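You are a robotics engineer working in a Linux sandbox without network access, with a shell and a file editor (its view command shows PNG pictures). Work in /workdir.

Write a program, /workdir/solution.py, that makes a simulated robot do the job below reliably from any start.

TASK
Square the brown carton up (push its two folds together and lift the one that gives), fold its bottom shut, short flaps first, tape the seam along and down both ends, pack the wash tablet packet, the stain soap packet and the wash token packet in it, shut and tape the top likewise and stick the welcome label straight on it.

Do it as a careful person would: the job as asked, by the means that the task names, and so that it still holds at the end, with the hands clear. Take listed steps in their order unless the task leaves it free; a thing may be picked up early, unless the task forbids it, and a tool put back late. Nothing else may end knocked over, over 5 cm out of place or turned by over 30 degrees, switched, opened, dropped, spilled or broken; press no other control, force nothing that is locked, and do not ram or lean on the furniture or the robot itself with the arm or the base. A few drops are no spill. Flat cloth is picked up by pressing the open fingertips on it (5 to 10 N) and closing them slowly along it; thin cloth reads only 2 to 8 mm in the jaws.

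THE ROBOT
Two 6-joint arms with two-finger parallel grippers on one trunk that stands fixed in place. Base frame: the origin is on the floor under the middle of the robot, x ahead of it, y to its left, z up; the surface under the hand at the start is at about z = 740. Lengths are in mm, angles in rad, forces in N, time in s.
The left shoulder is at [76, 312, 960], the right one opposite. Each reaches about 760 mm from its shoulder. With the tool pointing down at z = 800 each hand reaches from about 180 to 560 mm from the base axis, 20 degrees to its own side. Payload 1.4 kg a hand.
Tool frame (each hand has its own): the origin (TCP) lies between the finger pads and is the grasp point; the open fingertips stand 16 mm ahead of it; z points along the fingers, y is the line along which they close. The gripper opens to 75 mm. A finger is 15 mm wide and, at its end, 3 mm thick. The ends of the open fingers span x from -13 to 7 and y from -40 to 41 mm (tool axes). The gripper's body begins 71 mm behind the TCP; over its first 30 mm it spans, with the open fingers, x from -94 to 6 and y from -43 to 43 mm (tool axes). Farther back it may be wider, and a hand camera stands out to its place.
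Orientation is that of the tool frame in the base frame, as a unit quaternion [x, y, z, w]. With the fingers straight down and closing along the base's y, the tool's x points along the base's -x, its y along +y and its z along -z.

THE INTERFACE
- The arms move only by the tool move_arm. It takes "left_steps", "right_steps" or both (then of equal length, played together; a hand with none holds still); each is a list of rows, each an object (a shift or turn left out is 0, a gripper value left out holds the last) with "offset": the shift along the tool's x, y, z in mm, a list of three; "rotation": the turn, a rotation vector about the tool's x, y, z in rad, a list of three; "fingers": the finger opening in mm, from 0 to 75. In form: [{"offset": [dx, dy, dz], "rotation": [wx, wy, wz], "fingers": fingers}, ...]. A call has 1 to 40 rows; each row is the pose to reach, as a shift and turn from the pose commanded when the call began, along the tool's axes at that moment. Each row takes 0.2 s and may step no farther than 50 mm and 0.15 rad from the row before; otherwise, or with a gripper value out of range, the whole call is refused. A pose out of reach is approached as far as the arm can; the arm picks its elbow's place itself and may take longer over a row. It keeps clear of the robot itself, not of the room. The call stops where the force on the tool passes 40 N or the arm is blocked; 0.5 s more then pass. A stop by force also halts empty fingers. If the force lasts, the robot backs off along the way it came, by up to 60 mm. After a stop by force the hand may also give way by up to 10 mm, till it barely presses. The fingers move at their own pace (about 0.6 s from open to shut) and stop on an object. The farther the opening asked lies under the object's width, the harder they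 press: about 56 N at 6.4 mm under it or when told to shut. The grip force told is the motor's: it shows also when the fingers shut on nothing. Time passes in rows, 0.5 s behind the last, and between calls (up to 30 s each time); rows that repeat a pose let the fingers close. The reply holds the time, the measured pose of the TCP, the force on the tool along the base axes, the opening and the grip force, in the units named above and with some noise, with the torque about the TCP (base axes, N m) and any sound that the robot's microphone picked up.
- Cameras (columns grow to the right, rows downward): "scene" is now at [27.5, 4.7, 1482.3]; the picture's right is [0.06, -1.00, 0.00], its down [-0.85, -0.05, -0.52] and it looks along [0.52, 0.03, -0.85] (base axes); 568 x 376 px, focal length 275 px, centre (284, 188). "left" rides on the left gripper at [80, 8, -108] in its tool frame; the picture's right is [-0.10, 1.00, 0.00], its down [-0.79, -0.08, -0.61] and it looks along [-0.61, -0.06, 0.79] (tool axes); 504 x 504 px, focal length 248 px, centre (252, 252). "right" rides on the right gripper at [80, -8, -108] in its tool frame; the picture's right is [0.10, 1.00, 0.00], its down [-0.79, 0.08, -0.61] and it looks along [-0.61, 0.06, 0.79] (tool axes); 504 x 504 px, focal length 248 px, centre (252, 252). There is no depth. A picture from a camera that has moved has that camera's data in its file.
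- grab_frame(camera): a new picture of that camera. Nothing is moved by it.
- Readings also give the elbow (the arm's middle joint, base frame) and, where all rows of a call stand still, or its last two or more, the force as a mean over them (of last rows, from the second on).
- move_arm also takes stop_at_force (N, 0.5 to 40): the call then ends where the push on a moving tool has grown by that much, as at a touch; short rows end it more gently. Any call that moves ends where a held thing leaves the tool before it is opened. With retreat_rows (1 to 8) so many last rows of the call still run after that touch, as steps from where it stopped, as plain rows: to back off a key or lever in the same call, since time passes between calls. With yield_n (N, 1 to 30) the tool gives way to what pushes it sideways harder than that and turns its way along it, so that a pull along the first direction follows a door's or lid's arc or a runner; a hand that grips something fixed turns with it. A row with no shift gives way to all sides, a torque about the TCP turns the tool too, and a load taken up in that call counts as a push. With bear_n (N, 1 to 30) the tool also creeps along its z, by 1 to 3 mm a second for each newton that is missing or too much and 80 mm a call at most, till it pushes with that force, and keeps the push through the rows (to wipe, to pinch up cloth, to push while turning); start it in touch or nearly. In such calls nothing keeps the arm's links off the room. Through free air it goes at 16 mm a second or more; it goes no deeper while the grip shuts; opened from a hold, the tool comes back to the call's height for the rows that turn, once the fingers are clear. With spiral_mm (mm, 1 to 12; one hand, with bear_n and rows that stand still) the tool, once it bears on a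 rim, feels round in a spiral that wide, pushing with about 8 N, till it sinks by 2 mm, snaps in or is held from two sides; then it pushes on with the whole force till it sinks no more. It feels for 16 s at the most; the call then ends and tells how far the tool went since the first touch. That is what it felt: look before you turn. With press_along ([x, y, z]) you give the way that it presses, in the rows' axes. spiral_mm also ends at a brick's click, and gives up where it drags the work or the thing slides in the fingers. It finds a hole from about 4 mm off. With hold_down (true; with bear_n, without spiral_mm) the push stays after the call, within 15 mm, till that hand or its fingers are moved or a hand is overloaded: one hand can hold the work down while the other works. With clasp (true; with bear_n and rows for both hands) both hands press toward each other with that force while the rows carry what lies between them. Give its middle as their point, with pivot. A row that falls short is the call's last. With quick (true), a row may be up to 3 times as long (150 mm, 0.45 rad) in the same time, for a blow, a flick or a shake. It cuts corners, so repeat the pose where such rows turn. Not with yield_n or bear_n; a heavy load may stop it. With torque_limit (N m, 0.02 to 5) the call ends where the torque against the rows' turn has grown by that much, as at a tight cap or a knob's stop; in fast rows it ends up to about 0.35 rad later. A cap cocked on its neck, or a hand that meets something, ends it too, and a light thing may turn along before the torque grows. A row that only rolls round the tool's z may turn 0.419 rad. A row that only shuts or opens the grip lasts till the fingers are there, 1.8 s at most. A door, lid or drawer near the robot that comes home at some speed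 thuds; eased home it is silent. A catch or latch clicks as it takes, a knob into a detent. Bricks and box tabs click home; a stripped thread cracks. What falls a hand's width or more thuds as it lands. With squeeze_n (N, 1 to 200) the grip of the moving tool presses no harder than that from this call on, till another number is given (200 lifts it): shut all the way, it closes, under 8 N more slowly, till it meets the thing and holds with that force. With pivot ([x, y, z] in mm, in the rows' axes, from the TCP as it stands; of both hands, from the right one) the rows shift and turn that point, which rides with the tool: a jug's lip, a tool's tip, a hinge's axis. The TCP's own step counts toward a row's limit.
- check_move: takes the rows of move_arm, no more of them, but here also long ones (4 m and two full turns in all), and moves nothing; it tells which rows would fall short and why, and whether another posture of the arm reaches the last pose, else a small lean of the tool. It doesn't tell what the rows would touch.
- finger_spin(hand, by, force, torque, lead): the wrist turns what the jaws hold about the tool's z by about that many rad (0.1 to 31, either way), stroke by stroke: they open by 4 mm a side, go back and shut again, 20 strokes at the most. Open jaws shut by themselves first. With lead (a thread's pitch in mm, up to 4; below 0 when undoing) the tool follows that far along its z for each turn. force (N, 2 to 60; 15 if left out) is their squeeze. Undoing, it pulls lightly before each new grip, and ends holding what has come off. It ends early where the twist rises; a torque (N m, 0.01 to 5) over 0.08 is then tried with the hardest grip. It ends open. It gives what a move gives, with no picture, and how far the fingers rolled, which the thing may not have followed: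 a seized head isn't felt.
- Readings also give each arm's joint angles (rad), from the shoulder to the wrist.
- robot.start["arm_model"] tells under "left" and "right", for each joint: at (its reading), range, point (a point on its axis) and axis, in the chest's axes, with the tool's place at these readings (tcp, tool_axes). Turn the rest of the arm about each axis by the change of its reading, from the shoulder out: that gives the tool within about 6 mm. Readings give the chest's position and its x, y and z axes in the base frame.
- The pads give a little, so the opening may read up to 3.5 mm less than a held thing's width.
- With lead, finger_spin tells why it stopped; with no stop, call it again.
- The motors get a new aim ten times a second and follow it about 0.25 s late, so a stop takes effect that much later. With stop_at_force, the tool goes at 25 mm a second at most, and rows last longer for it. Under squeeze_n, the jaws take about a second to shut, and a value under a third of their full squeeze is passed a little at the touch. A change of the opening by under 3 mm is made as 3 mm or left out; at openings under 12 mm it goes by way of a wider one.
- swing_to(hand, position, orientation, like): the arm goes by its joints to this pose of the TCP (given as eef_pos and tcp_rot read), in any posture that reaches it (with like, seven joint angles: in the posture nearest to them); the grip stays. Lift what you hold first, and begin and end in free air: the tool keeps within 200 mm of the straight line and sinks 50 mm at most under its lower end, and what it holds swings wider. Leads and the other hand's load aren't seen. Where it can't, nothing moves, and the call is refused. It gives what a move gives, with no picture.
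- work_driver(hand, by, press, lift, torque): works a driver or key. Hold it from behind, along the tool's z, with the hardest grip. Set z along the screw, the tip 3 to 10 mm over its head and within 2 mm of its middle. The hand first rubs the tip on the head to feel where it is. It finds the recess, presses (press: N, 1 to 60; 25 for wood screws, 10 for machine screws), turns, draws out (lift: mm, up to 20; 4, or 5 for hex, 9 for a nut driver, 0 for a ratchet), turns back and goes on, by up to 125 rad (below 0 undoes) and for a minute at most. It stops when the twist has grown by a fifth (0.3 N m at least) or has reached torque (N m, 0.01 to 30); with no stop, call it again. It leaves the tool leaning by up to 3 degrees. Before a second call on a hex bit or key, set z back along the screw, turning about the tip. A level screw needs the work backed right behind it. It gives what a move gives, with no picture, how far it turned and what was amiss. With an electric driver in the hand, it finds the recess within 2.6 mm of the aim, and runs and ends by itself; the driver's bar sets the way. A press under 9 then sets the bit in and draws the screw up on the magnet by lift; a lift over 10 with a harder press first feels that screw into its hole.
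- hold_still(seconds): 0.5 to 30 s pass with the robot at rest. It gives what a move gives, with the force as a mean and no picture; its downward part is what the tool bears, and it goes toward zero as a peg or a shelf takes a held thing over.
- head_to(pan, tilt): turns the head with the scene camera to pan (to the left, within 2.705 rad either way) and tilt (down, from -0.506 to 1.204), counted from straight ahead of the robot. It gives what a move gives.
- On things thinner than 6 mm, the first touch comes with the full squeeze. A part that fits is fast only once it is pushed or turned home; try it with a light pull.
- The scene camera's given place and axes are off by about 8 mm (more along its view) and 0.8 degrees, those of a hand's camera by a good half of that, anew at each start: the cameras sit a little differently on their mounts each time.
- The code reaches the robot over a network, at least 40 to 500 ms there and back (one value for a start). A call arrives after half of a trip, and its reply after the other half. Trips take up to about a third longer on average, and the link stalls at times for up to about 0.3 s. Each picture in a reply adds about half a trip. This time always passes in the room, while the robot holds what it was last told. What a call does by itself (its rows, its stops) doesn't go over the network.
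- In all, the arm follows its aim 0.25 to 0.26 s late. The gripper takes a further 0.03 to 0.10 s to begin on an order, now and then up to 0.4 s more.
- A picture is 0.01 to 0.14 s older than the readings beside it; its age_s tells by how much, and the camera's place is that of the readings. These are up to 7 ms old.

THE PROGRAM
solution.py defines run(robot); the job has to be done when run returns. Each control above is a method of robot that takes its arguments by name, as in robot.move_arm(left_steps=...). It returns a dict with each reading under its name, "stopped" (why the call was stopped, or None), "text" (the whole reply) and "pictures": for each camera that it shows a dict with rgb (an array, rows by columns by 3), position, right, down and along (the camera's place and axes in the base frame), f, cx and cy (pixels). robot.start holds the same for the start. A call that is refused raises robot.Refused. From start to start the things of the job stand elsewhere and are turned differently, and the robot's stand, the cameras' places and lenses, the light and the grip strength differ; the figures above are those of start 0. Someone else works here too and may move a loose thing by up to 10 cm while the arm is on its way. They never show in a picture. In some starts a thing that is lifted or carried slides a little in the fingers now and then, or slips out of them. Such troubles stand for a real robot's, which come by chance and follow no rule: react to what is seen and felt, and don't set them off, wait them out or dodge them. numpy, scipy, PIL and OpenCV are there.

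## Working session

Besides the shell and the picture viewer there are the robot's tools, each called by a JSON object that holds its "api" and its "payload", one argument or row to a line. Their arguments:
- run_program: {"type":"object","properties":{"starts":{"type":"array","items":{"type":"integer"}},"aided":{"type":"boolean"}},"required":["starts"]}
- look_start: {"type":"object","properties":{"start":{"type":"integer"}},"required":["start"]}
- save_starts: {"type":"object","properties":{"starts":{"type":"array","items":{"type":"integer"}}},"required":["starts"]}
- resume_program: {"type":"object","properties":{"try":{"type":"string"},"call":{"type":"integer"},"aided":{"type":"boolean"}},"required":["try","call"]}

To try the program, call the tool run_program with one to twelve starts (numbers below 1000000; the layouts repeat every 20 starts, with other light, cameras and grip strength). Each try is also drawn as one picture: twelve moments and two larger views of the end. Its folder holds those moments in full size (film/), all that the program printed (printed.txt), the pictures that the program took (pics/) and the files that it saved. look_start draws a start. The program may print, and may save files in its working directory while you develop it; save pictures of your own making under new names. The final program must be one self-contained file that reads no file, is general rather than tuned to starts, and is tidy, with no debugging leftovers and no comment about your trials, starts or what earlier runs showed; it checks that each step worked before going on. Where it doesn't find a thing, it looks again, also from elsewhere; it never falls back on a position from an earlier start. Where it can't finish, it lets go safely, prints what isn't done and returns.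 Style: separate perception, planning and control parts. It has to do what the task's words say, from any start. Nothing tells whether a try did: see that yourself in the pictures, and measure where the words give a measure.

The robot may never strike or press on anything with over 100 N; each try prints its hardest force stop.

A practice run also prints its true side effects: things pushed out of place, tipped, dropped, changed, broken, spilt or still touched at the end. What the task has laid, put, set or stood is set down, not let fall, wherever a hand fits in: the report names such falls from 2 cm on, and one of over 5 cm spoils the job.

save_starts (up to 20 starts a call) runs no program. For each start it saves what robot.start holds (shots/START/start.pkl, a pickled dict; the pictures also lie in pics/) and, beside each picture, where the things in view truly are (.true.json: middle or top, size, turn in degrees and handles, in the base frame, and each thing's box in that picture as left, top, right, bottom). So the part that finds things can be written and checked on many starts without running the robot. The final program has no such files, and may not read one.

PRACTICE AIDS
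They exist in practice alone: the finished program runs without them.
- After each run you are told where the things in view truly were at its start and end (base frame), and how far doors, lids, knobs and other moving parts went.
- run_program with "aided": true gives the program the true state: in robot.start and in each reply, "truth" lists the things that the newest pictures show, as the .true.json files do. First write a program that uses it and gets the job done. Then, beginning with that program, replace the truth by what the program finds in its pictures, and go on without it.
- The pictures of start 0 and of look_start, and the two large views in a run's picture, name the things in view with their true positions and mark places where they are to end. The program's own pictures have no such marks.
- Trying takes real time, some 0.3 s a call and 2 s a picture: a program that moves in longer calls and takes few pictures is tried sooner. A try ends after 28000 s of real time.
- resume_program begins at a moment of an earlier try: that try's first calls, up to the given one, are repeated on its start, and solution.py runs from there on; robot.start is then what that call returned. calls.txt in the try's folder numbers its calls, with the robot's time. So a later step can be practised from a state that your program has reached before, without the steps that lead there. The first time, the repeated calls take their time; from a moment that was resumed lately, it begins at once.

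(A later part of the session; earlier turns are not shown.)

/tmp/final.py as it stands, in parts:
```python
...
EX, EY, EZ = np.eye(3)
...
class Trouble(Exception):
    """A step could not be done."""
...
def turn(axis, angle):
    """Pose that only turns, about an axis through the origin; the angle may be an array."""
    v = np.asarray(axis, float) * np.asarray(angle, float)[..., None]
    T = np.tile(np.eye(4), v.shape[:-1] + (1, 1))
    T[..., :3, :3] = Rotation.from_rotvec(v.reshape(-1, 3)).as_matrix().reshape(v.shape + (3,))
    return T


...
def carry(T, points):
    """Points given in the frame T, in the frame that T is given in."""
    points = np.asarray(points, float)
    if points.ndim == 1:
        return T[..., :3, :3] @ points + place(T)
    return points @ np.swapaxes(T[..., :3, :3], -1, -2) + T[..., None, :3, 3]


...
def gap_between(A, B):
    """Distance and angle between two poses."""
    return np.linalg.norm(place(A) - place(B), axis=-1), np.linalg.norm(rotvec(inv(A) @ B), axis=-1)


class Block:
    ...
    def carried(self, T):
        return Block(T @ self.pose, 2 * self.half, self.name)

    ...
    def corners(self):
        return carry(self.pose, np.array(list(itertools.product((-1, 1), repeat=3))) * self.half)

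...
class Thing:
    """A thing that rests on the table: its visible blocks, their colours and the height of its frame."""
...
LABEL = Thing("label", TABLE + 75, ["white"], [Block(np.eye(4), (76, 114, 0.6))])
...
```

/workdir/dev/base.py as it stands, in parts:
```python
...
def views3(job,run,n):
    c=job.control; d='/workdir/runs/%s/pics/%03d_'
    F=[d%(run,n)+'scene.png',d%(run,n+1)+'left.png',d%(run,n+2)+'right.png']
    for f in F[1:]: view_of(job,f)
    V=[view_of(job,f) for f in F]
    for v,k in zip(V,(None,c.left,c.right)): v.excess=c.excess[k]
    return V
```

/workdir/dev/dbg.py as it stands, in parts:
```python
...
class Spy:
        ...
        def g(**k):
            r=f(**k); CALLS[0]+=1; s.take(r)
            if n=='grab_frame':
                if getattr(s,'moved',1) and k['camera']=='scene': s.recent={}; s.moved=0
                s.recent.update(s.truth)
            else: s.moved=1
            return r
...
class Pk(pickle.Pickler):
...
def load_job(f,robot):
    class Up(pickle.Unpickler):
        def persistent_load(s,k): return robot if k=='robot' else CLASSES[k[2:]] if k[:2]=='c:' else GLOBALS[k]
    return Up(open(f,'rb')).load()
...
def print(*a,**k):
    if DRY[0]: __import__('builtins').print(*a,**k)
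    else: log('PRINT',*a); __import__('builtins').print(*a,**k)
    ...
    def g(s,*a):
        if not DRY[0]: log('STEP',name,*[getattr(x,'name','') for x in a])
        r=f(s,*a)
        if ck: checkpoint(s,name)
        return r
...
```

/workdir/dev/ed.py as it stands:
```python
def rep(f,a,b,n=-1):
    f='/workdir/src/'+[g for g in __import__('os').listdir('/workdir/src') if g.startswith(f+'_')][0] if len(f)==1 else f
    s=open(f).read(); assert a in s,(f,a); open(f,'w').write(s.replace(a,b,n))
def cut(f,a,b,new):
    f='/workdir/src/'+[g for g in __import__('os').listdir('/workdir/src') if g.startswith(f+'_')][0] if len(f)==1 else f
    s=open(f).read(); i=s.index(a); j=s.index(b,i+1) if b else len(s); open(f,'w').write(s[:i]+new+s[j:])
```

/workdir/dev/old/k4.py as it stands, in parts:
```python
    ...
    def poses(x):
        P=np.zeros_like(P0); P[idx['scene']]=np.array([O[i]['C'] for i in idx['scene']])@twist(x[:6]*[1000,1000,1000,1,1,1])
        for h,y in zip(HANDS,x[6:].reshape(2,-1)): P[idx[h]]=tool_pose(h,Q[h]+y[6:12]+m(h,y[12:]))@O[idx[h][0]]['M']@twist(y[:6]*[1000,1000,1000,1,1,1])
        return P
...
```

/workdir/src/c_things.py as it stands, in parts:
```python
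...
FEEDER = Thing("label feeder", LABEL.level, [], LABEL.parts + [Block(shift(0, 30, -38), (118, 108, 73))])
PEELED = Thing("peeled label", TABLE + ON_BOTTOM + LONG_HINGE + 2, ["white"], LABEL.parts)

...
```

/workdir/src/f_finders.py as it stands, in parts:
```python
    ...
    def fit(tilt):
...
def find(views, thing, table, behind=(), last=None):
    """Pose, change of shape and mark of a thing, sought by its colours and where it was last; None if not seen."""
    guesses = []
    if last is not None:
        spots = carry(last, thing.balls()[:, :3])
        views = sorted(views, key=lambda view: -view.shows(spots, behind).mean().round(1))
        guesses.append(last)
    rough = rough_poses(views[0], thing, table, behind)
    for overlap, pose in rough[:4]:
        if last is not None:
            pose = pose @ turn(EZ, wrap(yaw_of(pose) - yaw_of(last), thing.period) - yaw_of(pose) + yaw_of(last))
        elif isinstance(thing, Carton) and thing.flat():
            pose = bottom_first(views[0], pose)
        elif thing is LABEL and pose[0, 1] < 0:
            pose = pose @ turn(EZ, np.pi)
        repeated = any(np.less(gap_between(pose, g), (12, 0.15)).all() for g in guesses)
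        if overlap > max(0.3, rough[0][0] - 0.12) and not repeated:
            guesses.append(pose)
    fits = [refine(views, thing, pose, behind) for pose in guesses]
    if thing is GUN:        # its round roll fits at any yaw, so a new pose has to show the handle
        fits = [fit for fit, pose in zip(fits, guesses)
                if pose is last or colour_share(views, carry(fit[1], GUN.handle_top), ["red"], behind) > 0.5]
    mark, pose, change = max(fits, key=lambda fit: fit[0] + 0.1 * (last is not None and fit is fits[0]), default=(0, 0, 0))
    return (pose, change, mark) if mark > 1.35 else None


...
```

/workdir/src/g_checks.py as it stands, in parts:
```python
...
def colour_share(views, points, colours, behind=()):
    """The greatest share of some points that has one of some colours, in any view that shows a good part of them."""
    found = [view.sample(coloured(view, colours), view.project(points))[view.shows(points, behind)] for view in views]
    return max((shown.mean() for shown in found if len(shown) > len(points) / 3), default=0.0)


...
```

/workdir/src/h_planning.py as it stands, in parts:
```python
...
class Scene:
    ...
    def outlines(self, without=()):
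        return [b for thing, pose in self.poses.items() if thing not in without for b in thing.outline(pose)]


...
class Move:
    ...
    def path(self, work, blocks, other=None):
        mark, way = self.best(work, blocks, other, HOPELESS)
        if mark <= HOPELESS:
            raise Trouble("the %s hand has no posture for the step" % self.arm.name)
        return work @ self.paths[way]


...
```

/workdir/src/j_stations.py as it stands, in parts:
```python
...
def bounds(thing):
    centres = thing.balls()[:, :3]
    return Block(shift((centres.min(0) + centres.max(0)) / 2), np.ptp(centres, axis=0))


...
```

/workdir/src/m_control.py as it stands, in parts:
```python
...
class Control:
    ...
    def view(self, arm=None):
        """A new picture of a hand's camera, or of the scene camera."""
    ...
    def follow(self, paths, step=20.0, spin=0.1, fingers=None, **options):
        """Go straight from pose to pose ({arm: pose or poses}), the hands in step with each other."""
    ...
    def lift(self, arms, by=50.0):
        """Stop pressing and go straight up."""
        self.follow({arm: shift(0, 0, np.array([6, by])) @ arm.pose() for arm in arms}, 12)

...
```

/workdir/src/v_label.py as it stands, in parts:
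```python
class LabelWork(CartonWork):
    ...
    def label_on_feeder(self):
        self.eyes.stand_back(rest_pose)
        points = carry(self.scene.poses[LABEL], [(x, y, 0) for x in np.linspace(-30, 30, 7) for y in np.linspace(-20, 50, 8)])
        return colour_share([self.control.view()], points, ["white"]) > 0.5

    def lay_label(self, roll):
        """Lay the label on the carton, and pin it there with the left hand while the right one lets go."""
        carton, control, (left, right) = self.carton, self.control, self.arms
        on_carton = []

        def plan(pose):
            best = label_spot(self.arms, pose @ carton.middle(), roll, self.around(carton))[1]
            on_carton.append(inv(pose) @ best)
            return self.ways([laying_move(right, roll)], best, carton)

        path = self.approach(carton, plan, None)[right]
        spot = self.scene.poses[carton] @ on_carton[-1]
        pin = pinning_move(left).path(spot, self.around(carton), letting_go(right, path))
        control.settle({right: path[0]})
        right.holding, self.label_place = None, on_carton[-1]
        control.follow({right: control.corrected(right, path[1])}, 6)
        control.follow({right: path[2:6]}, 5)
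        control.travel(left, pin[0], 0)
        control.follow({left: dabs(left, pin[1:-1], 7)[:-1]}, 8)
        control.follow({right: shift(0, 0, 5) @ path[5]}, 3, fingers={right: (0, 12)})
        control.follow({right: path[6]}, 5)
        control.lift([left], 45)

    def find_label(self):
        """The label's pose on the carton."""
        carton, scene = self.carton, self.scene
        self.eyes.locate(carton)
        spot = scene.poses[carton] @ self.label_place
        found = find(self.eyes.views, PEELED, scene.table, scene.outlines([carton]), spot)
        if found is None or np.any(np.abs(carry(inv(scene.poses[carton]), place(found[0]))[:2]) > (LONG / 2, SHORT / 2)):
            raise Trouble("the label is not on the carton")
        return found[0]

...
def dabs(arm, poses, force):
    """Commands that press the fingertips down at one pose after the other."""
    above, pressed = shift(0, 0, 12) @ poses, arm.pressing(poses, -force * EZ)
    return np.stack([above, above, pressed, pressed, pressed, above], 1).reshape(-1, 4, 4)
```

```bash
cd /workdir/dev; python3 - <<'E'
from ed import *
cut('v','''        found = find(self.eyes.views, PEELED''','''        return found[0]''','''        top = bounds(carton).carried(scene.poses[carton]).corners()[:, :2]
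        found = find(self.eyes.views, PEELED, top, scene.outlines([carton]), spot)
        if found is None or colour_share(self.eyes.views, carry(found[0], LABEL_FACE), ["white"]) < 0.3:
            raise Trouble("the label is not on the carton")
''')
rep('v','''        points = carry(self.scene.poses[LABEL], [(x, y, 0) for x in np.linspace(-30, 30, 7) for y in np.linspace(-20, 50, 8)])
        return colour_share([self.control.view()], points, ["white"]) > 0.5''','''        return colour_share([self.control.view()], carry(self.scene.poses[LABEL], LABEL_FACE), ["white"]) > 0.5''')
rep('c','''PEELED = Thing(''','''LABEL_FACE = [(x, y, 0) for x in np.linspace(-30, 30, 7) for y in np.linspace(-20, 50, 8)]
PEELED = Thing(''')
rep('f','''    mark, pose, change = max(fits, key=lambda fit: fit[0] + 0.1 * (last is not None and fit is fits[0]), default=(0, 0, 0))
''','''
    def merit(fit):
        return fit[0] if last is None else fit[0] + 0.1 * (fit is fits[0]) - 0.2 * (gap_between(last, fit[1])[0] > 150)

    mark, pose, change = max(fits, key=merit, default=(0, 0, 0))
''')
E
sed -n '/def find_label/,/def smooth/p' ../src/v_label.py; tail -62 ../runs/121_start105/calls.txt | awk '{printf "%s:%s:%s ",$1,$2,substr($4,1,4)}'; echo; tail -45 ../runs/121_start104/calls.txt | awk '{printf "%s:%s:%s ",$1,$2,substr($4,1,4)}'
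```

```text
    def find_label(self):
        """The label's pose on the carton."""
        carton, scene = self.carton, self.scene
        self.eyes.locate(carton)
        spot = scene.poses[carton] @ self.label_place
        top = bounds(carton).carried(scene.poses[carton]).corners()[:, :2]
        found = find(self.eyes.views, PEELED, top, scene.outlines([carton]), spot)
        if found is None or colour_share(self.eyes.views, carry(found[0], LABEL_FACE), ["white"]) < 0.3:
            raise Trouble("the label is not on the carton")
        return found[0]

    def smooth_label(self):
720:1129.3:move 721:1129.4:grab 722:1129.6:grab 723:1130.7:move 724:1130.8:grab 725:1131.6:move 726:1132.4:move 727:1134.2:move 728:1134.3:grab 729:1135.2:move 730:1136.0:move 731:1136.8:move 732:1138.3:move 733:1139.2:move 734:1140.1:move 735:1144.1:move 736:1147.6:move 737:1150.2:move 738:1150.3:grab 739:1154.5:move 740:1154.5:grab 741:1154.7:grab 742:1156.3:move 743:1157.1:move 744:1157.9:move 745:1159.5:move 746:1163.3:move 747:1165.9:move 748:1171.1:move 749:1172.1:move 750:1173.7:move 751:1174.7:move 752:1176.1:move 753:1184.3:move 754:1187.6:move 755:1187.7:grab 756:1187.8:grab 757:1188.0:grab 758:1189.1:grab 759:1191.6:move 760:1194.0:move 761:1194.0:grab 762:1196.5:move 763:1198.9:move 764:1199.0:grab 765:1199.1:grab 766:1199.2:grab 767:1203.5:move 768:1212.1:move 769:1220.7:move 770:1229.4:move 771:1238.0:move 772:1246.5:move 773:1255.1:move 774:1263.7:move 775:1270.1:move 776:1273.3:move 777:1273.4:grab 778:1273.5:grab 779:1273.7:grab 780:1277.1:move 781:1279.5:move 
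693:1087.6:grab 694:1088.4:move 695:1089.1:move 696:1090.9:move 697:1090.9:grab 698:1092.5:move 699:1093.3:move 700:1094.1:move 701:1098.0:move 702:1101.2:move 703:1103.7:move 704:1103.7:grab 705:1107.8:move 706:1107.9:grab 707:1108.0:grab 708:1109.7:move 709:1111.3:move 710:1115.2:move 711:1117.8:move 712:1126.4:move 713:1127.3:move 714:1128.8:move 715:1130.7:move 716:1132.7:move 717:1136.1:move 718:1140.2:move 719:1140.2:grab 720:1140.3:grab 721:1140.4:grab 722:1145.7:move 723:1154.3:move 724:1162.9:move 725:1171.4:move 726:1180.0:move 727:1188.5:move 728:1197.2:move 729:1205.8:move 730:1214.3:move 731:1216.3:move 732:1220.4:move 733:1220.5:grab 734:1220.6:grab 735:1220.7:grab 736:1223.9:move 737:1226.3:move 
```

```bash
cd /workdir/dev; python3 - <<'E'
from ed import *
rep('v','''        control.follow({left: dabs(left, pin[1:-1], 7)[:-1]}, 8)
''','''        try:
            control.follow({left: dabs(left, pin[1:-1], 7)[:-1]}, 8)
        except Trouble:         # only the last press is needed for letting go
            control.lift([left], 15)
            control.follow({left: dabs(left, pin[-2:-1], 7)[:-1]}, 8)
''')
E
cat > t_lab.py <<'E'
from base import *
from base import _update
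for ck in sorted(glob.glob('/workdir/runs/1[12]?_start*/ck_14*.pkl'))[-26:]:
    try: job=load_job(ck,None)[0]
    except Exception as e: continue
    run=ck.split('/')[3]; sc=job.scene; carton=job.carton
    F=sorted(glob.glob('/workdir/runs/%s/pics/*_right.png'%run),key=lambda f:int(os.path.basename(f).split('_')[0]))
    V=views3(job,run,int(os.path.basename(F[-1]).split('_')[0])-2)
    top=bounds(carton).carried(sc.poses[carton]).corners()[:,:2]; spot=sc.poses[carton]@job.label_place
    f=find(V,PEELED,top,sc.outlines([carton]),spot); g=find(V,PEELED,top,sc.outlines([carton]),sc.poses[carton]@turn(EZ,np.pi)@job.label_place)
    print(run[4:],'%.2f %.2f %.0f|%.0f'%(f[2],colour_share(V,carry(f[0],LABEL_FACE),['white']),gap_between(f[0],spot)[0],gap_between(g[0],spot)[0]),end='; ')
E
python3 t_lab.py; echo; sed -n '/STEP make room/,/STEP square/p' ../runs/120_start90/log.txt | grep "STEP\|SEE\|RAISE" | cut -c1-170 | head -40
```

```text
==== STEP make room #49
STEP park wash tablet packet
STEP carry_low left wash tablet packet 
SEE #52 wash tablet packet 2.00 [514 215  66] err [-7.8  1.6 -0.1]
SEE #64 wash tablet packet 1.99 [422 381  66] err [-9.7  3.1  0.8]
STEP park stain soap packet
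STEP carry_low left stain soap packet 
SEE #67 stain soap packet 1.91 [700 222  87] err [-4.6 -1.3 -0.1]
RAISE the left hand has no posture for the step path:1156 < ways:2187 < plan:2256 < approach:2268 < carry_low:2258 < park:2670 < clear_packets:2660 < make_room:2942 < ste
STEP recover
SEE #72 carton 1.93 [ 489 -106  -90] [2 0 0 0 0] err [-5.4 -1.4  0.1] z746 W2 
STEP park wash tablet packet
STEP park wash token packet
STEP drag_packet wash token packet 
SEE #76 wash token packet 2.00 [673  68  60] err [-4.6  2.1  0.7]
SEE #81 wash token packet 2.00 [574 218  60] err [-6.3  4.4  0.7]
STEP carry_low left wash token packet 
SEE #84 wash token packet 2.00 [572 215  60] err [-8.1  1.2  0.5]
SEE #96 wash token packet 2.00 [520 378  74] err [-10.2   4.3   0.4]
STEP park stain soap packet
STEP drag_packet stain soap packet 
SEE #99 stain soap packet 1.93 [698 225  88] err [-6.8  1.7  1. ]
SEE #104 stain soap packet 1.87 [677 225  83] err [-7.1  2.5  0.6]
STEP drag_packet stain soap packet 
SEE #107 stain soap packet 1.95 [678 225  83] err [-6.4  3.2  0.7]
SEE #112 stain soap packet 1.93 [543 271  83] err [-8.4  2.5  0.7]
STEP carry_low left stain soap packet 
SEE #115 stain soap packet 1.92 [541 270  83] err [-9.7  1.2  0.6]
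SEE #126 stain soap packet 1.93 [479 301  83] err [-10.5   2.7   0.6]
==== STEP square the carton up #127Traceback (most recent call last):
  File "/workdir/dev/t_lab.py", line 8, in <module>
    V=views3(job,run,int(os.path.basename(F[-1]).split('_')[0])-2)
  File "/workdir/dev/base.py", line 61, in views3
    for f in F[1:]: view_of(job,f)
                    ~~~~~~~^^^^^^^
  File "/workdir/dev/base.py", line 31, in view_of
    c=job.control; p=pic(f); n=f.split('_')[-1][:-4]
                     ~~~^^^
  File "/workdir/dev/base.py", line 28, in pic
    d=json.load(open(f.replace('.png','.json'))); d=d.get('camera',d) if isinstance(d.get('camera'),dict) else d
                ~~~~^^^^^^^^^^^^^^^^^^^^^^^^^^^
FileNotFoundError: [Errno 2] No such file or directory: '/workdir/runs/113_start60/pics/830_left.json'
```

```bash
cd /workdir/dev; sed -i 's/^    V=views3(job,run,\(.*\))$/    try: V=views3(job,run,\1)\n    except Exception: continue/' t_lab.py; python3 t_lab.py
```

```text
start64 1.97 1.00 4|4; start66 1.91 1.00 3|3; start65 1.78 1.00 7|7; start67 1.99 1.00 4|4; start68 1.89 1.00 5|5; start69 1.91 1.00 7|7; start70 1.96 1.00 5|5; start71 1.86 1.00 5|5; start72 1.87 1.00 5|5; start73 1.90 1.00 3|3; start74 1.77 1.00 6|6; start75 1.87 1.00 4|4; start76 1.82 1.00 9|10; start77 1.70 1.00 6|6; start78 1.81 1.00 5|5; start79 1.82 1.00 7|7; start84 1.94 1.00 6|7; start100 2.00 1.00 2|2; start90 1.85 1.00 3|3; start92 1.93 1.00 7|7; start94 1.87 1.00 4|4; start98 1.95 1.00 8|8; 
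```

```bash
cd /workdir/dev; python3 tidy.py; python3 lint.py ../solution.py | head -5; cp ../solution.py ../solution_122.py; df -h /workdir | tail -1
```

```text
3064 lines; left long:
unused outline {'change'}
unused reshape {'change'}
unused carry_low {'pose'}
unused drag_packet {'pose'}
never used run
/dev/vda        252G   13G   69G  16% /
```

{"api": "run_program", "payload": {
  "starts": [114,115,116,117,118,119,120,121,122,123,124,125]
}}

```text
start 114: the program ran to its end; ended at 1577 s after 794 calls; force stops 0; side effects: none; picture: runs/123_start114/film.png
truly, at the start (base frame, mm): brown carton middle [347.0, -61.0, 742.0], turned -85.0 degrees; wash tablet packet middle [373.0, 198.0, 758.0], turned 111.0 degrees; brown carton inside top [303.0, -65.0, 818.0], turned -85.0 degrees; stain soap packet middle [559.0, 298.0, 755.0], turned -155.0 degrees; wash token packet middle [264.0, 206.0, 755.0], turned 177.0 degrees; welcome label middle [557.0, -359.0, 815.0], turned -92.0 degrees; brown carton front bottom flap middle [259.0, -69.0, 742.0], turned to 0.0 degrees (shut 90.0, open 0.0); brown carton left wall middle [344.0, -26.0, 748.0], turned to 2.0 degrees (shut 90.0, open 0.0); brown carton left bottom flap middle [259.0, -34.0, 748.0], turned to 0.0 degrees (shut 90.0, open 0.0); brown carton back wall middle [361.0, -210.0, 751.0], turned to 178.0 degrees (shut 90.0, open 0.0); brown carton back bottom flap middle [273.0, -219.0, 751.0], turned to 0.0 degrees (shut 90.0, open 0.0); brown carton front top flap middle [436.0, -53.0, 742.0], turned to 0.0 degrees (shut 90.0, open 0.0); brown carton left top flap middle [428.0, -18.0, 748.0], turned to 0.0 degrees (shut 90.0, open 0.0); brown carton back top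 flap middle [450.0, -202.0, 751.0], turned to 0.0 degrees (shut 90.0, open 0.0); label feeder middle [583.0, -360.0, 777.0], turned -92.0 degrees; leaflet middle [708.0, -3.0, 873.0], turned -86.0 degrees
truly, at the end (base frame, mm): brown carton middle [401.0, 166.0, 792.0], turned 0.0 degrees; welcome label middle [399.0, 57.0, 845.0], turned -90.0 degrees; red tape gun middle [455.0, -576.0, 769.0], turned 6.0 degrees; brown carton front top flap middle [401.0, 128.0, 843.0], turned to 90.4 degrees (shut 90.0, open 0.0); label feeder middle [583.0, -360.0, 777.0], turned -92.0 degrees; brown carton left top flap middle [330.0, 91.0, 834.0], turned to 97.0 degrees (shut 90.0, open 0.0)
truly, parts that move: brown carton front bottom flap turns from 90 (shut) to 0 (open) degrees: 0 at the start, 0 to 90.5 on the way, 90 at the end; brown carton left wall turns from 90 (shut) to 0 (open) degrees: 2 at the start, 2 to 135 on the way, 87.4 at the end; brown carton left bottom flap turns from 90 (shut) to 0 (open) degrees: 0 at the start, 0 to 166.4 on the way, 89.7 at the end; brown carton back wall turns from 90 (shut) to 0 (open) degrees: 178 at the start, 45 to 178 on the way, 92.6 at the end; brown carton back bottom flap turns from 90 (shut) to 0 (open) degrees: 0 at the start, -3.1 to 90.5 on the way, 90 at the end; brown carton front top flap turns from 90 (shut) to 0 (open) degrees: 0 at the start, -2.4 to 90.5 on the way, 90.4 at the end; brown carton left top flap turns from 90 (shut) to 0 (open) degrees: 0 at the start, 0 to 165.8 on the way, 97 at the end; brown carton back top flap turns from 90 (shut) to 0 (open) degrees: 0 at the start, -2.7 to 90.4 on the way, 90.3 at the end
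Trouble (turn the carton over): a move ended early: right hand out of reach, approached as far as the arm can: row 2 (row 2: joint 5 at its end (1 is at the shoulder); short by 3.0 mm and 0.035 rad).
Done.

start 115: the program ran to its end; ended at 1448 s after 786 calls; force stops 0; side effects: none; picture: runs/123_start115/film.png
truly, at the start (base frame, mm): brown carton middle [445.0, -30.0, 742.0], turned -90.0 degrees; wash tablet packet middle [623.0, 130.0, 758.0], turned -13.0 degrees; brown carton inside top [400.0, -30.0, 818.0], turned -90.0 degrees; stain soap packet middle [616.0, 258.0, 755.0], turned 124.0 degrees; wash token packet middle [633.0, 38.0, 755.0], turned -83.0 degrees; welcome label middle [540.0, -385.0, 815.0], turned -90.0 degrees; brown carton back bottom flap middle [356.0, -180.0, 751.0], turned to 0.0 degrees (shut 90.0, open 0.0); brown carton back wall middle [445.0, -180.0, 751.0], turned to 178.0 degrees (shut 90.0, open 0.0); brown carton front bottom flap middle [356.0, -30.0, 742.0], turned to 0.0 degrees (shut 90.0, open 0.0); brown carton back top flap middle [534.0, -180.0, 751.0], turned to 0.0 degrees (shut 90.0, open 0.0); brown carton left bottom flap middle [360.0, 5.0, 748.0], turned to 0.0 degrees (shut 90.0, open 0.0); brown carton left wall middle [445.0, 5.0, 748.0], turned to 2.0 degrees (shut 90.0, open 0.0); brown carton front top flap middle [534.0, -30.0, 742.0], turned to 0.0 degrees (shut 90.0, open 0.0); brown carton left top flap middle [530.0, 5.0, 748.0], turned to 0.0 degrees (shut 90.0, open 0.0); label feeder middle [566.0, -385.0, 777.0], turned -90.0 degrees; red tape gun middle [454.0, -538.0, 769.0], turned -2.0 degrees
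truly, at the end (base frame, mm): brown carton middle [383.0, 171.0, 792.0], turned 0.0 degrees; welcome label middle [384.0, 62.0, 845.0], turned -90.0 degrees; red tape gun middle [453.0, -540.0, 769.0], turned -3.0 degrees; label feeder middle [566.0, -385.0, 777.0], turned -90.0 degrees; brown carton front top flap middle [384.0, 133.0, 843.0], turned to 90.4 degrees (shut 90.0, open 0.0); brown carton left top flap middle [313.0, 96.0, 835.0], turned to 96.8 degrees (shut 90.0, open 0.0)
truly, parts that move: brown carton back bottom flap turns from 90 (shut) to 0 (open) degrees: 0 at the start, -2.8 to 90.4 on the way, 90 at the end; brown carton back wall turns from 90 (shut) to 0 (open) degrees: 178 at the start, 53.6 to 178 on the way, 92.6 at the end; brown carton front bottom flap turns from 90 (shut) to 0 (open) degrees: 0 at the start, -0.8 to 90.4 on the way, 90 at the end; brown carton back top flap turns from 90 (shut) to 0 (open) degrees: 0 at the start, -2.1 to 90.4 on the way, 90.3 at the end; brown carton left bottom flap turns from 90 (shut) to 0 (open) degrees: 0 at the start, 0 to 164.4 on the way, 89.8 at the end; brown carton left wall turns from 90 (shut) to 0 (open) degrees: 2 at the start, 2 to 126.4 on the way, 87.4 at the end; brown carton front top flap turns from 90 (shut) to 0 (open) degrees: 0 at the start, -2.1 to 90.5 on the way, 90.4 at the end; brown carton left top flap turns from 90 (shut) to 0 (open) degrees: 0 at the start, 0 to 166.5 on the way, 96.8 at the end
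Done.

start 116: the program ran to its end; ended at 1346 s after 741 calls; force stops 0; side effects: none; picture: runs/123_start116/film.png
truly, at the start (base frame, mm): brown carton middle [388.0, 18.0, 742.0], turned -75.0 degrees; wash tablet packet middle [428.0, 343.0, 758.0], turned -33.0 degrees; brown carton inside top [345.0, 6.0, 818.0], turned -75.0 degrees; stain soap packet middle [345.0, 197.0, 755.0], turned 173.0 degrees; wash token packet middle [576.0, 198.0, 755.0], turned -89.0 degrees; welcome label middle [452.0, -306.0, 815.0], turned -97.0 degrees; brown carton back bottom flap middle [341.0, -150.0, 751.0], turned to 0.0 degrees (shut 90.0, open 0.0); brown carton back wall middle [427.0, -127.0, 751.0], turned to 178.0 degrees (shut 90.0, open 0.0); brown carton front bottom flap middle [302.0, -5.0, 742.0], turned to 0.0 degrees (shut 90.0, open 0.0); brown carton left bottom flap middle [297.0, 29.0, 748.0], turned to 0.0 degrees (shut 90.0, open 0.0); brown carton left wall middle [379.0, 52.0, 748.0], turned to 2.0 degrees (shut 90.0, open 0.0); brown carton back top flap middle [513.0, -104.0, 751.0], turned to 0.0 degrees (shut 90.0, open 0.0); brown carton front top flap middle [474.0, 41.0, 742.0], turned to 0.0 degrees (shut 90.0, open 0.0); brown carton left top flap middle [461.0, 74.0, 748.0], turned to 0.0 degrees (shut 90.0, open 0.0); label feeder middle [478.0, -309.0, 777.0], turned -97.0 degrees
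truly, at the end (base frame, mm): brown carton middle [396.0, 174.0, 792.0], turned 0.0 degrees; welcome label middle [397.0, 134.0, 845.0], turned -91.0 degrees; label feeder middle [477.0, -309.0, 777.0], turned -97.0 degrees; red tape gun middle [447.0, -517.0, 769.0], turned -25.0 degrees; brown carton front top flap middle [396.0, 136.0, 843.0], turned to 90.4 degrees (shut 90.0, open 0.0); brown carton left top flap middle [325.0, 99.0, 835.0], turned to 95.6 degrees (shut 90.0, open 0.0)
truly, parts that move: brown carton back bottom flap turns from 90 (shut) to 0 (open) degrees: 0 at the start, -1.2 to 90.5 on the way, 90 at the end; brown carton back wall turns from 90 (shut) to 0 (open) degrees: 178 at the start, 45 to 178 on the way, 92.6 at the end; brown carton front bottom flap turns from 90 (shut) to 0 (open) degrees: 0 at the start, 0 to 90.5 on the way, 90.1 at the end; brown carton left bottom flap turns from 90 (shut) to 0 (open) degrees: 0 at the start, -0.2 to 166.1 on the way, 89.9 at the end; brown carton left wall turns from 90 (shut) to 0 (open) degrees: 2 at the start, 2 to 135 on the way, 87.4 at the end; brown carton back top flap turns from 90 (shut) to 0 (open) degrees: 0 at the start, -3.2 to 90.4 on the way, 90.2 at the end; brown carton front top flap turns from 90 (shut) to 0 (open) degrees: 0 at the start, -2.4 to 90.5 on the way, 90.4 at the end; brown carton left top flap turns from 90 (shut) to 0 (open) degrees: 0 at the start, 0 to 169.1 on the way, 95.6 at the end
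Done.

start 117: the program ran to its end; ended at 1400 s after 768 calls; force stops 0; side effects: none; picture: runs/123_start117/film.png
truly, at the start (base frame, mm): brown carton middle [419.0, 190.0, 742.0], turned -68.0 degrees; wash tablet packet middle [661.0, 489.0, 758.0], turned -91.0 degrees; brown carton inside top [378.0, 173.0, 818.0], turned -68.0 degrees; stain soap packet middle [718.0, 378.0, 755.0], turned 92.0 degrees; wash token packet middle [619.0, 268.0, 755.0], turned 148.0 degrees; welcome label middle [607.0, -177.0, 815.0], turned -66.0 degrees; brown carton left bottom flap middle [327.0, 190.0, 748.0], turned to 0.0 degrees (shut 90.0, open 0.0); brown carton left wall middle [406.0, 223.0, 748.0], turned to 2.0 degrees (shut 90.0, open 0.0); brown carton front bottom flap middle [337.0, 156.0, 742.0], turned to 0.0 degrees (shut 90.0, open 0.0); brown carton back bottom flap middle [394.0, 18.0, 751.0], turned to 0.0 degrees (shut 90.0, open 0.0); brown carton left top flap middle [484.0, 255.0, 748.0], turned to 0.0 degrees (shut 90.0, open 0.0); brown carton front top flap middle [501.0, 224.0, 742.0], turned to 0.0 degrees (shut 90.0, open 0.0); brown carton back wall middle [476.0, 51.0, 751.0], turned to 178.0 degrees (shut 90.0, open 0.0); brown carton back top flap middle [558.0, 85.0, 751.0], turned to 0.0 degrees (shut 90.0, open 0.0); label feeder middle [631.0, -167.0, 777.0], turned -66.0 degrees
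truly, at the end (base frame, mm): brown carton middle [312.0, 54.0, 792.0], turned 90.0 degrees; stain soap packet middle [416.0, 57.0, 762.0], turned 89.0 degrees; wash token packet middle [490.0, 192.0, 755.0], turned 117.0 degrees; welcome label middle [607.0, -177.0, 815.0], turned -66.0 degrees; brown carton right top flap middle [389.0, 168.0, 877.0], turned to 1.0 degrees (shut 90.0, open 0.0); red tape gun middle [490.0, -379.0, 769.0], turned 58.0 degrees; brown carton right wall middle [389.0, 169.0, 792.0], turned to 87.4 degrees (shut 90.0, open 0.0); brown carton back top flap middle [466.0, 60.0, 881.0], turned to -0.5 degrees (shut 90.0, open 0.0); brown carton left top flap middle [388.0, -55.0, 877.0], turned to -0.8 degrees (shut 90.0, open 0.0); brown carton front top flap middle [312.0, 54.0, 881.0], turned to 0.4 degrees (shut 90.0, open 0.0)
truly, parts that move: brown carton left bottom flap turns from 90 (shut) to 0 (open) degrees: 0 at the start, -0.1 to 167 on the way, 90 at the end; brown carton left wall turns from 90 (shut) to 0 (open) degrees: 2 at the start, 2 to 135 on the way, 87.4 at the end; brown carton front bottom flap turns from 90 (shut) to 0 (open) degrees: 0 at the start, -0.8 to 90.5 on the way, 90.3 at the end; brown carton back bottom flap turns from 90 (shut) to 0 (open) degrees: 0 at the start, -15.2 to 90.5 on the way, 90.3 at the end; brown carton left top flap turns from 90 (shut) to 0 (open) degrees: 0 at the start, -1 to 0.4 on the way, -0.8 at the end; brown carton front top flap turns from 90 (shut) to 0 (open) degrees: 0 at the start, -2 to 4.3 on the way, 0.4 at the end; brown carton back wall turns from 90 (shut) to 0 (open) degrees: 178 at the start, 45 to 178 on the way, 92.6 at the end; brown carton back top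 flap turns from 90 (shut) to 0 (open) degrees: 0 at the start, -7.3 to 3.5 on the way, -0.5 at the end
Trouble (stand the carton up): the carton did not stand up.
Trouble (pack the wash token packet): a move ended early: stopped in row 10 (left hand): the held thing left the tool; the commanded pose is now the measured one.
Trouble (pack the wash token packet): the wash token packet is not to be found.
Trouble (pack the wash token packet): the wash token packet is not to be found.
Trouble (pack the wash token packet): the wash token packet is not to be found.
Trouble (pack the wash token packet): the wash token packet is not to be found.
Not done: pack the wash token packet, fold the top shut, tape the top, put the tape gun back, stick the label on.

start 118: the program ran to its end; ended at 1215 s after 756 calls; force stops 0; side effects: none; picture: runs/123_start118/film.png
truly, at the start (base frame, mm): brown carton middle [416.0, 54.0, 742.0], turned -64.0 degrees; wash tablet packet middle [472.0, 404.0, 758.0], turned 29.0 degrees; brown carton inside top [376.0, 35.0, 818.0], turned -64.0 degrees; stain soap packet middle [348.0, 387.0, 755.0], turned -90.0 degrees; wash token packet middle [355.0, 242.0, 755.0], turned 94.0 degrees; welcome label middle [584.0, -263.0, 815.0], turned -73.0 degrees; brown carton front bottom flap middle [336.0, 15.0, 742.0], turned to 0.0 degrees (shut 90.0, open 0.0); brown carton left bottom flap middle [324.0, 49.0, 748.0], turned to 0.0 degrees (shut 90.0, open 0.0); brown carton back bottom flap middle [402.0, -119.0, 751.0], turned to 0.0 degrees (shut 90.0, open 0.0); brown carton left wall middle [401.0, 86.0, 748.0], turned to 2.0 degrees (shut 90.0, open 0.0); brown carton back wall middle [481.0,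 -81.0, 751.0], turned to 178.0 degrees (shut 90.0, open 0.0); brown carton left top flap middle [477.0, 123.0, 748.0], turned to 0.0 degrees (shut 90.0, open 0.0); brown carton front top flap middle [496.0, 93.0, 742.0], turned to 0.0 degrees (shut 90.0, open 0.0); brown carton back top flap middle [561.0, -42.0, 751.0], turned to 0.0 degrees (shut 90.0, open 0.0); label feeder middle [608.0, -255.0, 777.0], turned -73.0 degrees
truly, at the end (base frame, mm): welcome label middle [385.0, 124.0, 845.0], turned -79.0 degrees; red tape gun middle [522.0, -475.0, 769.0], turned -27.0 degrees; brown carton back top flap middle [385.0, 128.0, 843.0], turned to 90.4 degrees (shut 90.0, open 0.0); brown carton back wall middle [378.0, 166.0, 792.0], turned to 92.6 degrees (shut 90.0, open 0.0); brown carton right top flap middle [324.0, 78.0, 836.0], turned to 95.2 degrees (shut 90.0, open 0.0)
truly, parts that move: brown carton front bottom flap turns from 90 (shut) to 0 (open) degrees: 0 at the start, -0.5 to 90.5 on the way, 90 at the end; brown carton left bottom flap turns from 90 (shut) to 0 (open) degrees: 0 at the start, 0 to 165.3 on the way, 89.7 at the end; brown carton back bottom flap turns from 90 (shut) to 0 (open) degrees: 0 at the start, -2.5 to 90.4 on the way, 90.1 at the end; brown carton left wall turns from 90 (shut) to 0 (open) degrees: 2 at the start, 2 to 135 on the way, 87.4 at the end; brown carton back wall turns from 90 (shut) to 0 (open) degrees: 178 at the start, 45 to 178 on the way, 92.6 at the end; brown carton left top flap turns from 90 (shut) to 0 (open) degrees: 0 at the start, 0 to 161.9 on the way, 92.5 at the end; brown carton front top flap turns from 90 (shut) to 0 (open) degrees: 0 at the start, -2.5 to 90.4 on the way, 90.2 at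 the end; brown carton back top flap turns from 90 (shut) to 0 (open) degrees: 0 at the start, -2.6 to 90.5 on the way, 90.4 at the end
Done.

start 119: the program ran to its end; ended at 1646 s after 766 calls; force stops 0; side effects: none; picture: runs/123_start119/film.png
truly, at the start (base frame, mm): brown carton middle [286.0, 103.0, 742.0], turned -73.0 degrees; wash tablet packet middle [508.0, 314.0, 758.0], turned -95.0 degrees; brown carton inside top [243.0, 90.0, 818.0], turned -73.0 degrees; stain soap packet middle [339.0, 452.0, 755.0], turned 150.0 degrees; wash token packet middle [400.0, 327.0, 755.0], turned -4.0 degrees; welcome label middle [490.0, -211.0, 815.0], turned -100.0 degrees; brown carton back wall middle [330.0, -40.0, 751.0], turned to 178.0 degrees (shut 90.0, open 0.0); brown carton back bottom flap middle [246.0, -66.0, 751.0], turned to 0.0 degrees (shut 90.0, open 0.0); brown carton front bottom flap middle [201.0, 77.0, 742.0], turned to 0.0 degrees (shut 90.0, open 0.0); brown carton left wall middle [276.0, 137.0, 748.0], turned to 2.0 degrees (shut 90.0, open 0.0); brown carton left bottom flap middle [194.0, 112.0, 748.0], turned to 0.0 degrees (shut 90.0, open 0.0); brown carton back top flap middle [415.0, -13.0, 751.0], turned to 0.0 degrees (shut 90.0, open 0.0); brown carton front top flap middle [371.0, 130.0, 742.0], turned to 0.0 degrees (shut 90.0, open 0.0); brown carton left top flap middle [357.0, 162.0, 748.0], turned to 0.0 degrees (shut 90.0, open 0.0); label feeder middle [515.0, -216.0, 777.0], turned -100.0 degrees; leaflet middle [684.0, 102.0, 873.0], turned -88.0 degrees
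truly, at the end (base frame, mm): brown carton middle [409.0, 14.0, 792.0], turned 180.0 degrees; welcome label middle [403.0, 59.0, 845.0], turned -91.0 degrees; red tape gun middle [351.0, -409.0, 769.0], turned 13.0 degrees; brown carton back top flap middle [403.0, 130.0, 843.0], turned to 90.4 degrees (shut 90.0, open 0.0); brown carton back wall middle [403.0, 168.0, 792.0], turned to 92.6 degrees (shut 90.0, open 0.0); label feeder middle [515.0, -216.0, 777.0], turned -100.0 degrees; brown carton right top flap middle [332.0, 93.0, 834.0], turned to 98.0 degrees (shut 90.0, open 0.0)
truly, parts that move: brown carton back wall turns from 90 (shut) to 0 (open) degrees: 178 at the start, 45 to 178 on the way, 92.6 at the end; brown carton back bottom flap turns from 90 (shut) to 0 (open) degrees: 0 at the start, -3.1 to 90.5 on the way, 90 at the end; brown carton front bottom flap turns from 90 (shut) to 0 (open) degrees: 0 at the start, 0 to 90.5 on the way, 90 at the end; brown carton left wall turns from 90 (shut) to 0 (open) degrees: 2 at the start, 2 to 135 on the way, 87.4 at the end; brown carton left bottom flap turns from 90 (shut) to 0 (open) degrees: 0 at the start, 0 to 166.6 on the way, 89.7 at the end; brown carton back top flap turns from 90 (shut) to 0 (open) degrees: 0 at the start, -2.3 to 90.6 on the way, 90.4 at the end; brown carton front top flap turns from 90 (shut) to 0 (open) degrees: 0 at the start, -1.6 to 90.5 on the way, 90.4 at the end; brown carton left top flap turns from 90 (shut) to 0 (open) degrees: 0 at the start, 0 to 161.9 on the way, 96.1 at the end
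Done.

start 120: the program ran to its end; ended at 1638 s after 793 calls; force stops 0; side effects: none; picture: runs/123_start120/film.png
truly, at the start (base frame, mm): brown carton middle [422.0, -38.0, 742.0], turned 7.0 degrees; wash tablet packet middle [613.0, 256.0, 758.0], turned -152.0 degrees; brown carton inside top [427.0, -82.0, 818.0], turned 7.0 degrees; stain soap packet middle [381.0, 224.0, 755.0], turned -80.0 degrees; wash token packet middle [487.0, 267.0, 755.0], turned -64.0 degrees; welcome label middle [566.0, -255.0, 815.0], turned -84.0 degrees; brown carton left bottom flap middle [396.0, -126.0, 748.0], turned to 0.0 degrees (shut 90.0, open 0.0); brown carton left wall middle [387.0, -42.0, 748.0], turned to 2.0 degrees (shut 90.0, open 0.0); brown carton front bottom flap middle [432.0, -126.0, 742.0], turned to 0.0 degrees (shut 90.0, open 0.0); brown carton left top flap middle [377.0, 42.0, 748.0], turned to 0.0 degrees (shut 90.0, open 0.0); brown carton front top flap middle [412.0, 50.0, 742.0], turned to 0.0 degrees (shut 90.0, open 0.0); brown carton back bottom flap middle [581.0, -109.0, 751.0], turned to 0.0 degrees (shut 90.0, open 0.0); brown carton back wall middle [571.0, -21.0, 751.0], turned to 178.0 degrees (shut 90.0, open 0.0); label feeder middle [592.0, -252.0, 777.0], turned -84.0 degrees; brown carton back top flap middle [560.0, 67.0, 751.0], turned to 0.0 degrees (shut 90.0, open 0.0); red tape gun middle [428.0, -510.0, 769.0], turned -5.0 degrees
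truly, at the end (base frame, mm): brown carton middle [436.0, 171.0, 792.0], turned 13.0 degrees; welcome label middle [447.0, 132.0, 845.0], turned -78.0 degrees; red tape gun middle [424.0, -510.0, 769.0], turned -5.0 degrees; brown carton front top flap middle [444.0, 134.0, 843.0], turned to 90.4 degrees (shut 90.0, open 0.0); label feeder middle [592.0, -252.0, 777.0], turned -84.0 degrees; brown carton left top flap middle [383.0, 82.0, 834.0], turned to 97.0 degrees (shut 90.0, open 0.0)
truly, parts that move: brown carton left bottom flap turns from 90 (shut) to 0 (open) degrees: 0 at the start, -0.2 to 169 on the way, 89.9 at the end; brown carton left wall turns from 90 (shut) to 0 (open) degrees: 2 at the start, 2 to 135 on the way, 87.4 at the end; brown carton front bottom flap turns from 90 (shut) to 0 (open) degrees: 0 at the start, -1 to 90.5 on the way, 90 at the end; brown carton left top flap turns from 90 (shut) to 0 (open) degrees: 0 at the start, 0 to 170.4 on the way, 97 at the end; brown carton front top flap turns from 90 (shut) to 0 (open) degrees: 0 at the start, -2.3 to 90.5 on the way, 90.4 at the end; brown carton back bottom flap turns from 90 (shut) to 0 (open) degrees: 0 at the start, -3.6 to 90.5 on the way, 90 at the end; brown carton back wall turns from 90 (shut) to 0 (open) degrees: 178 at the start, 45 to 178 on the way, 92.6 at the end; brown carton back top flap turns from 90 (shut) to 0 (open) degrees: 0 at the start, -2.6 to 90.4 on the way, 90.2 at the end
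Trouble (square the carton up): a move ended early: right hand out of reach, approached as far as the arm can: row 35 (row 35: the arm would meet the robot's body; short by 3.0 mm and 0.0 rad).
Done.

start 121: the program ran to its end; ended at 1366 s after 775 calls; force stops 0; side effects: none; picture: runs/123_start121/film.png
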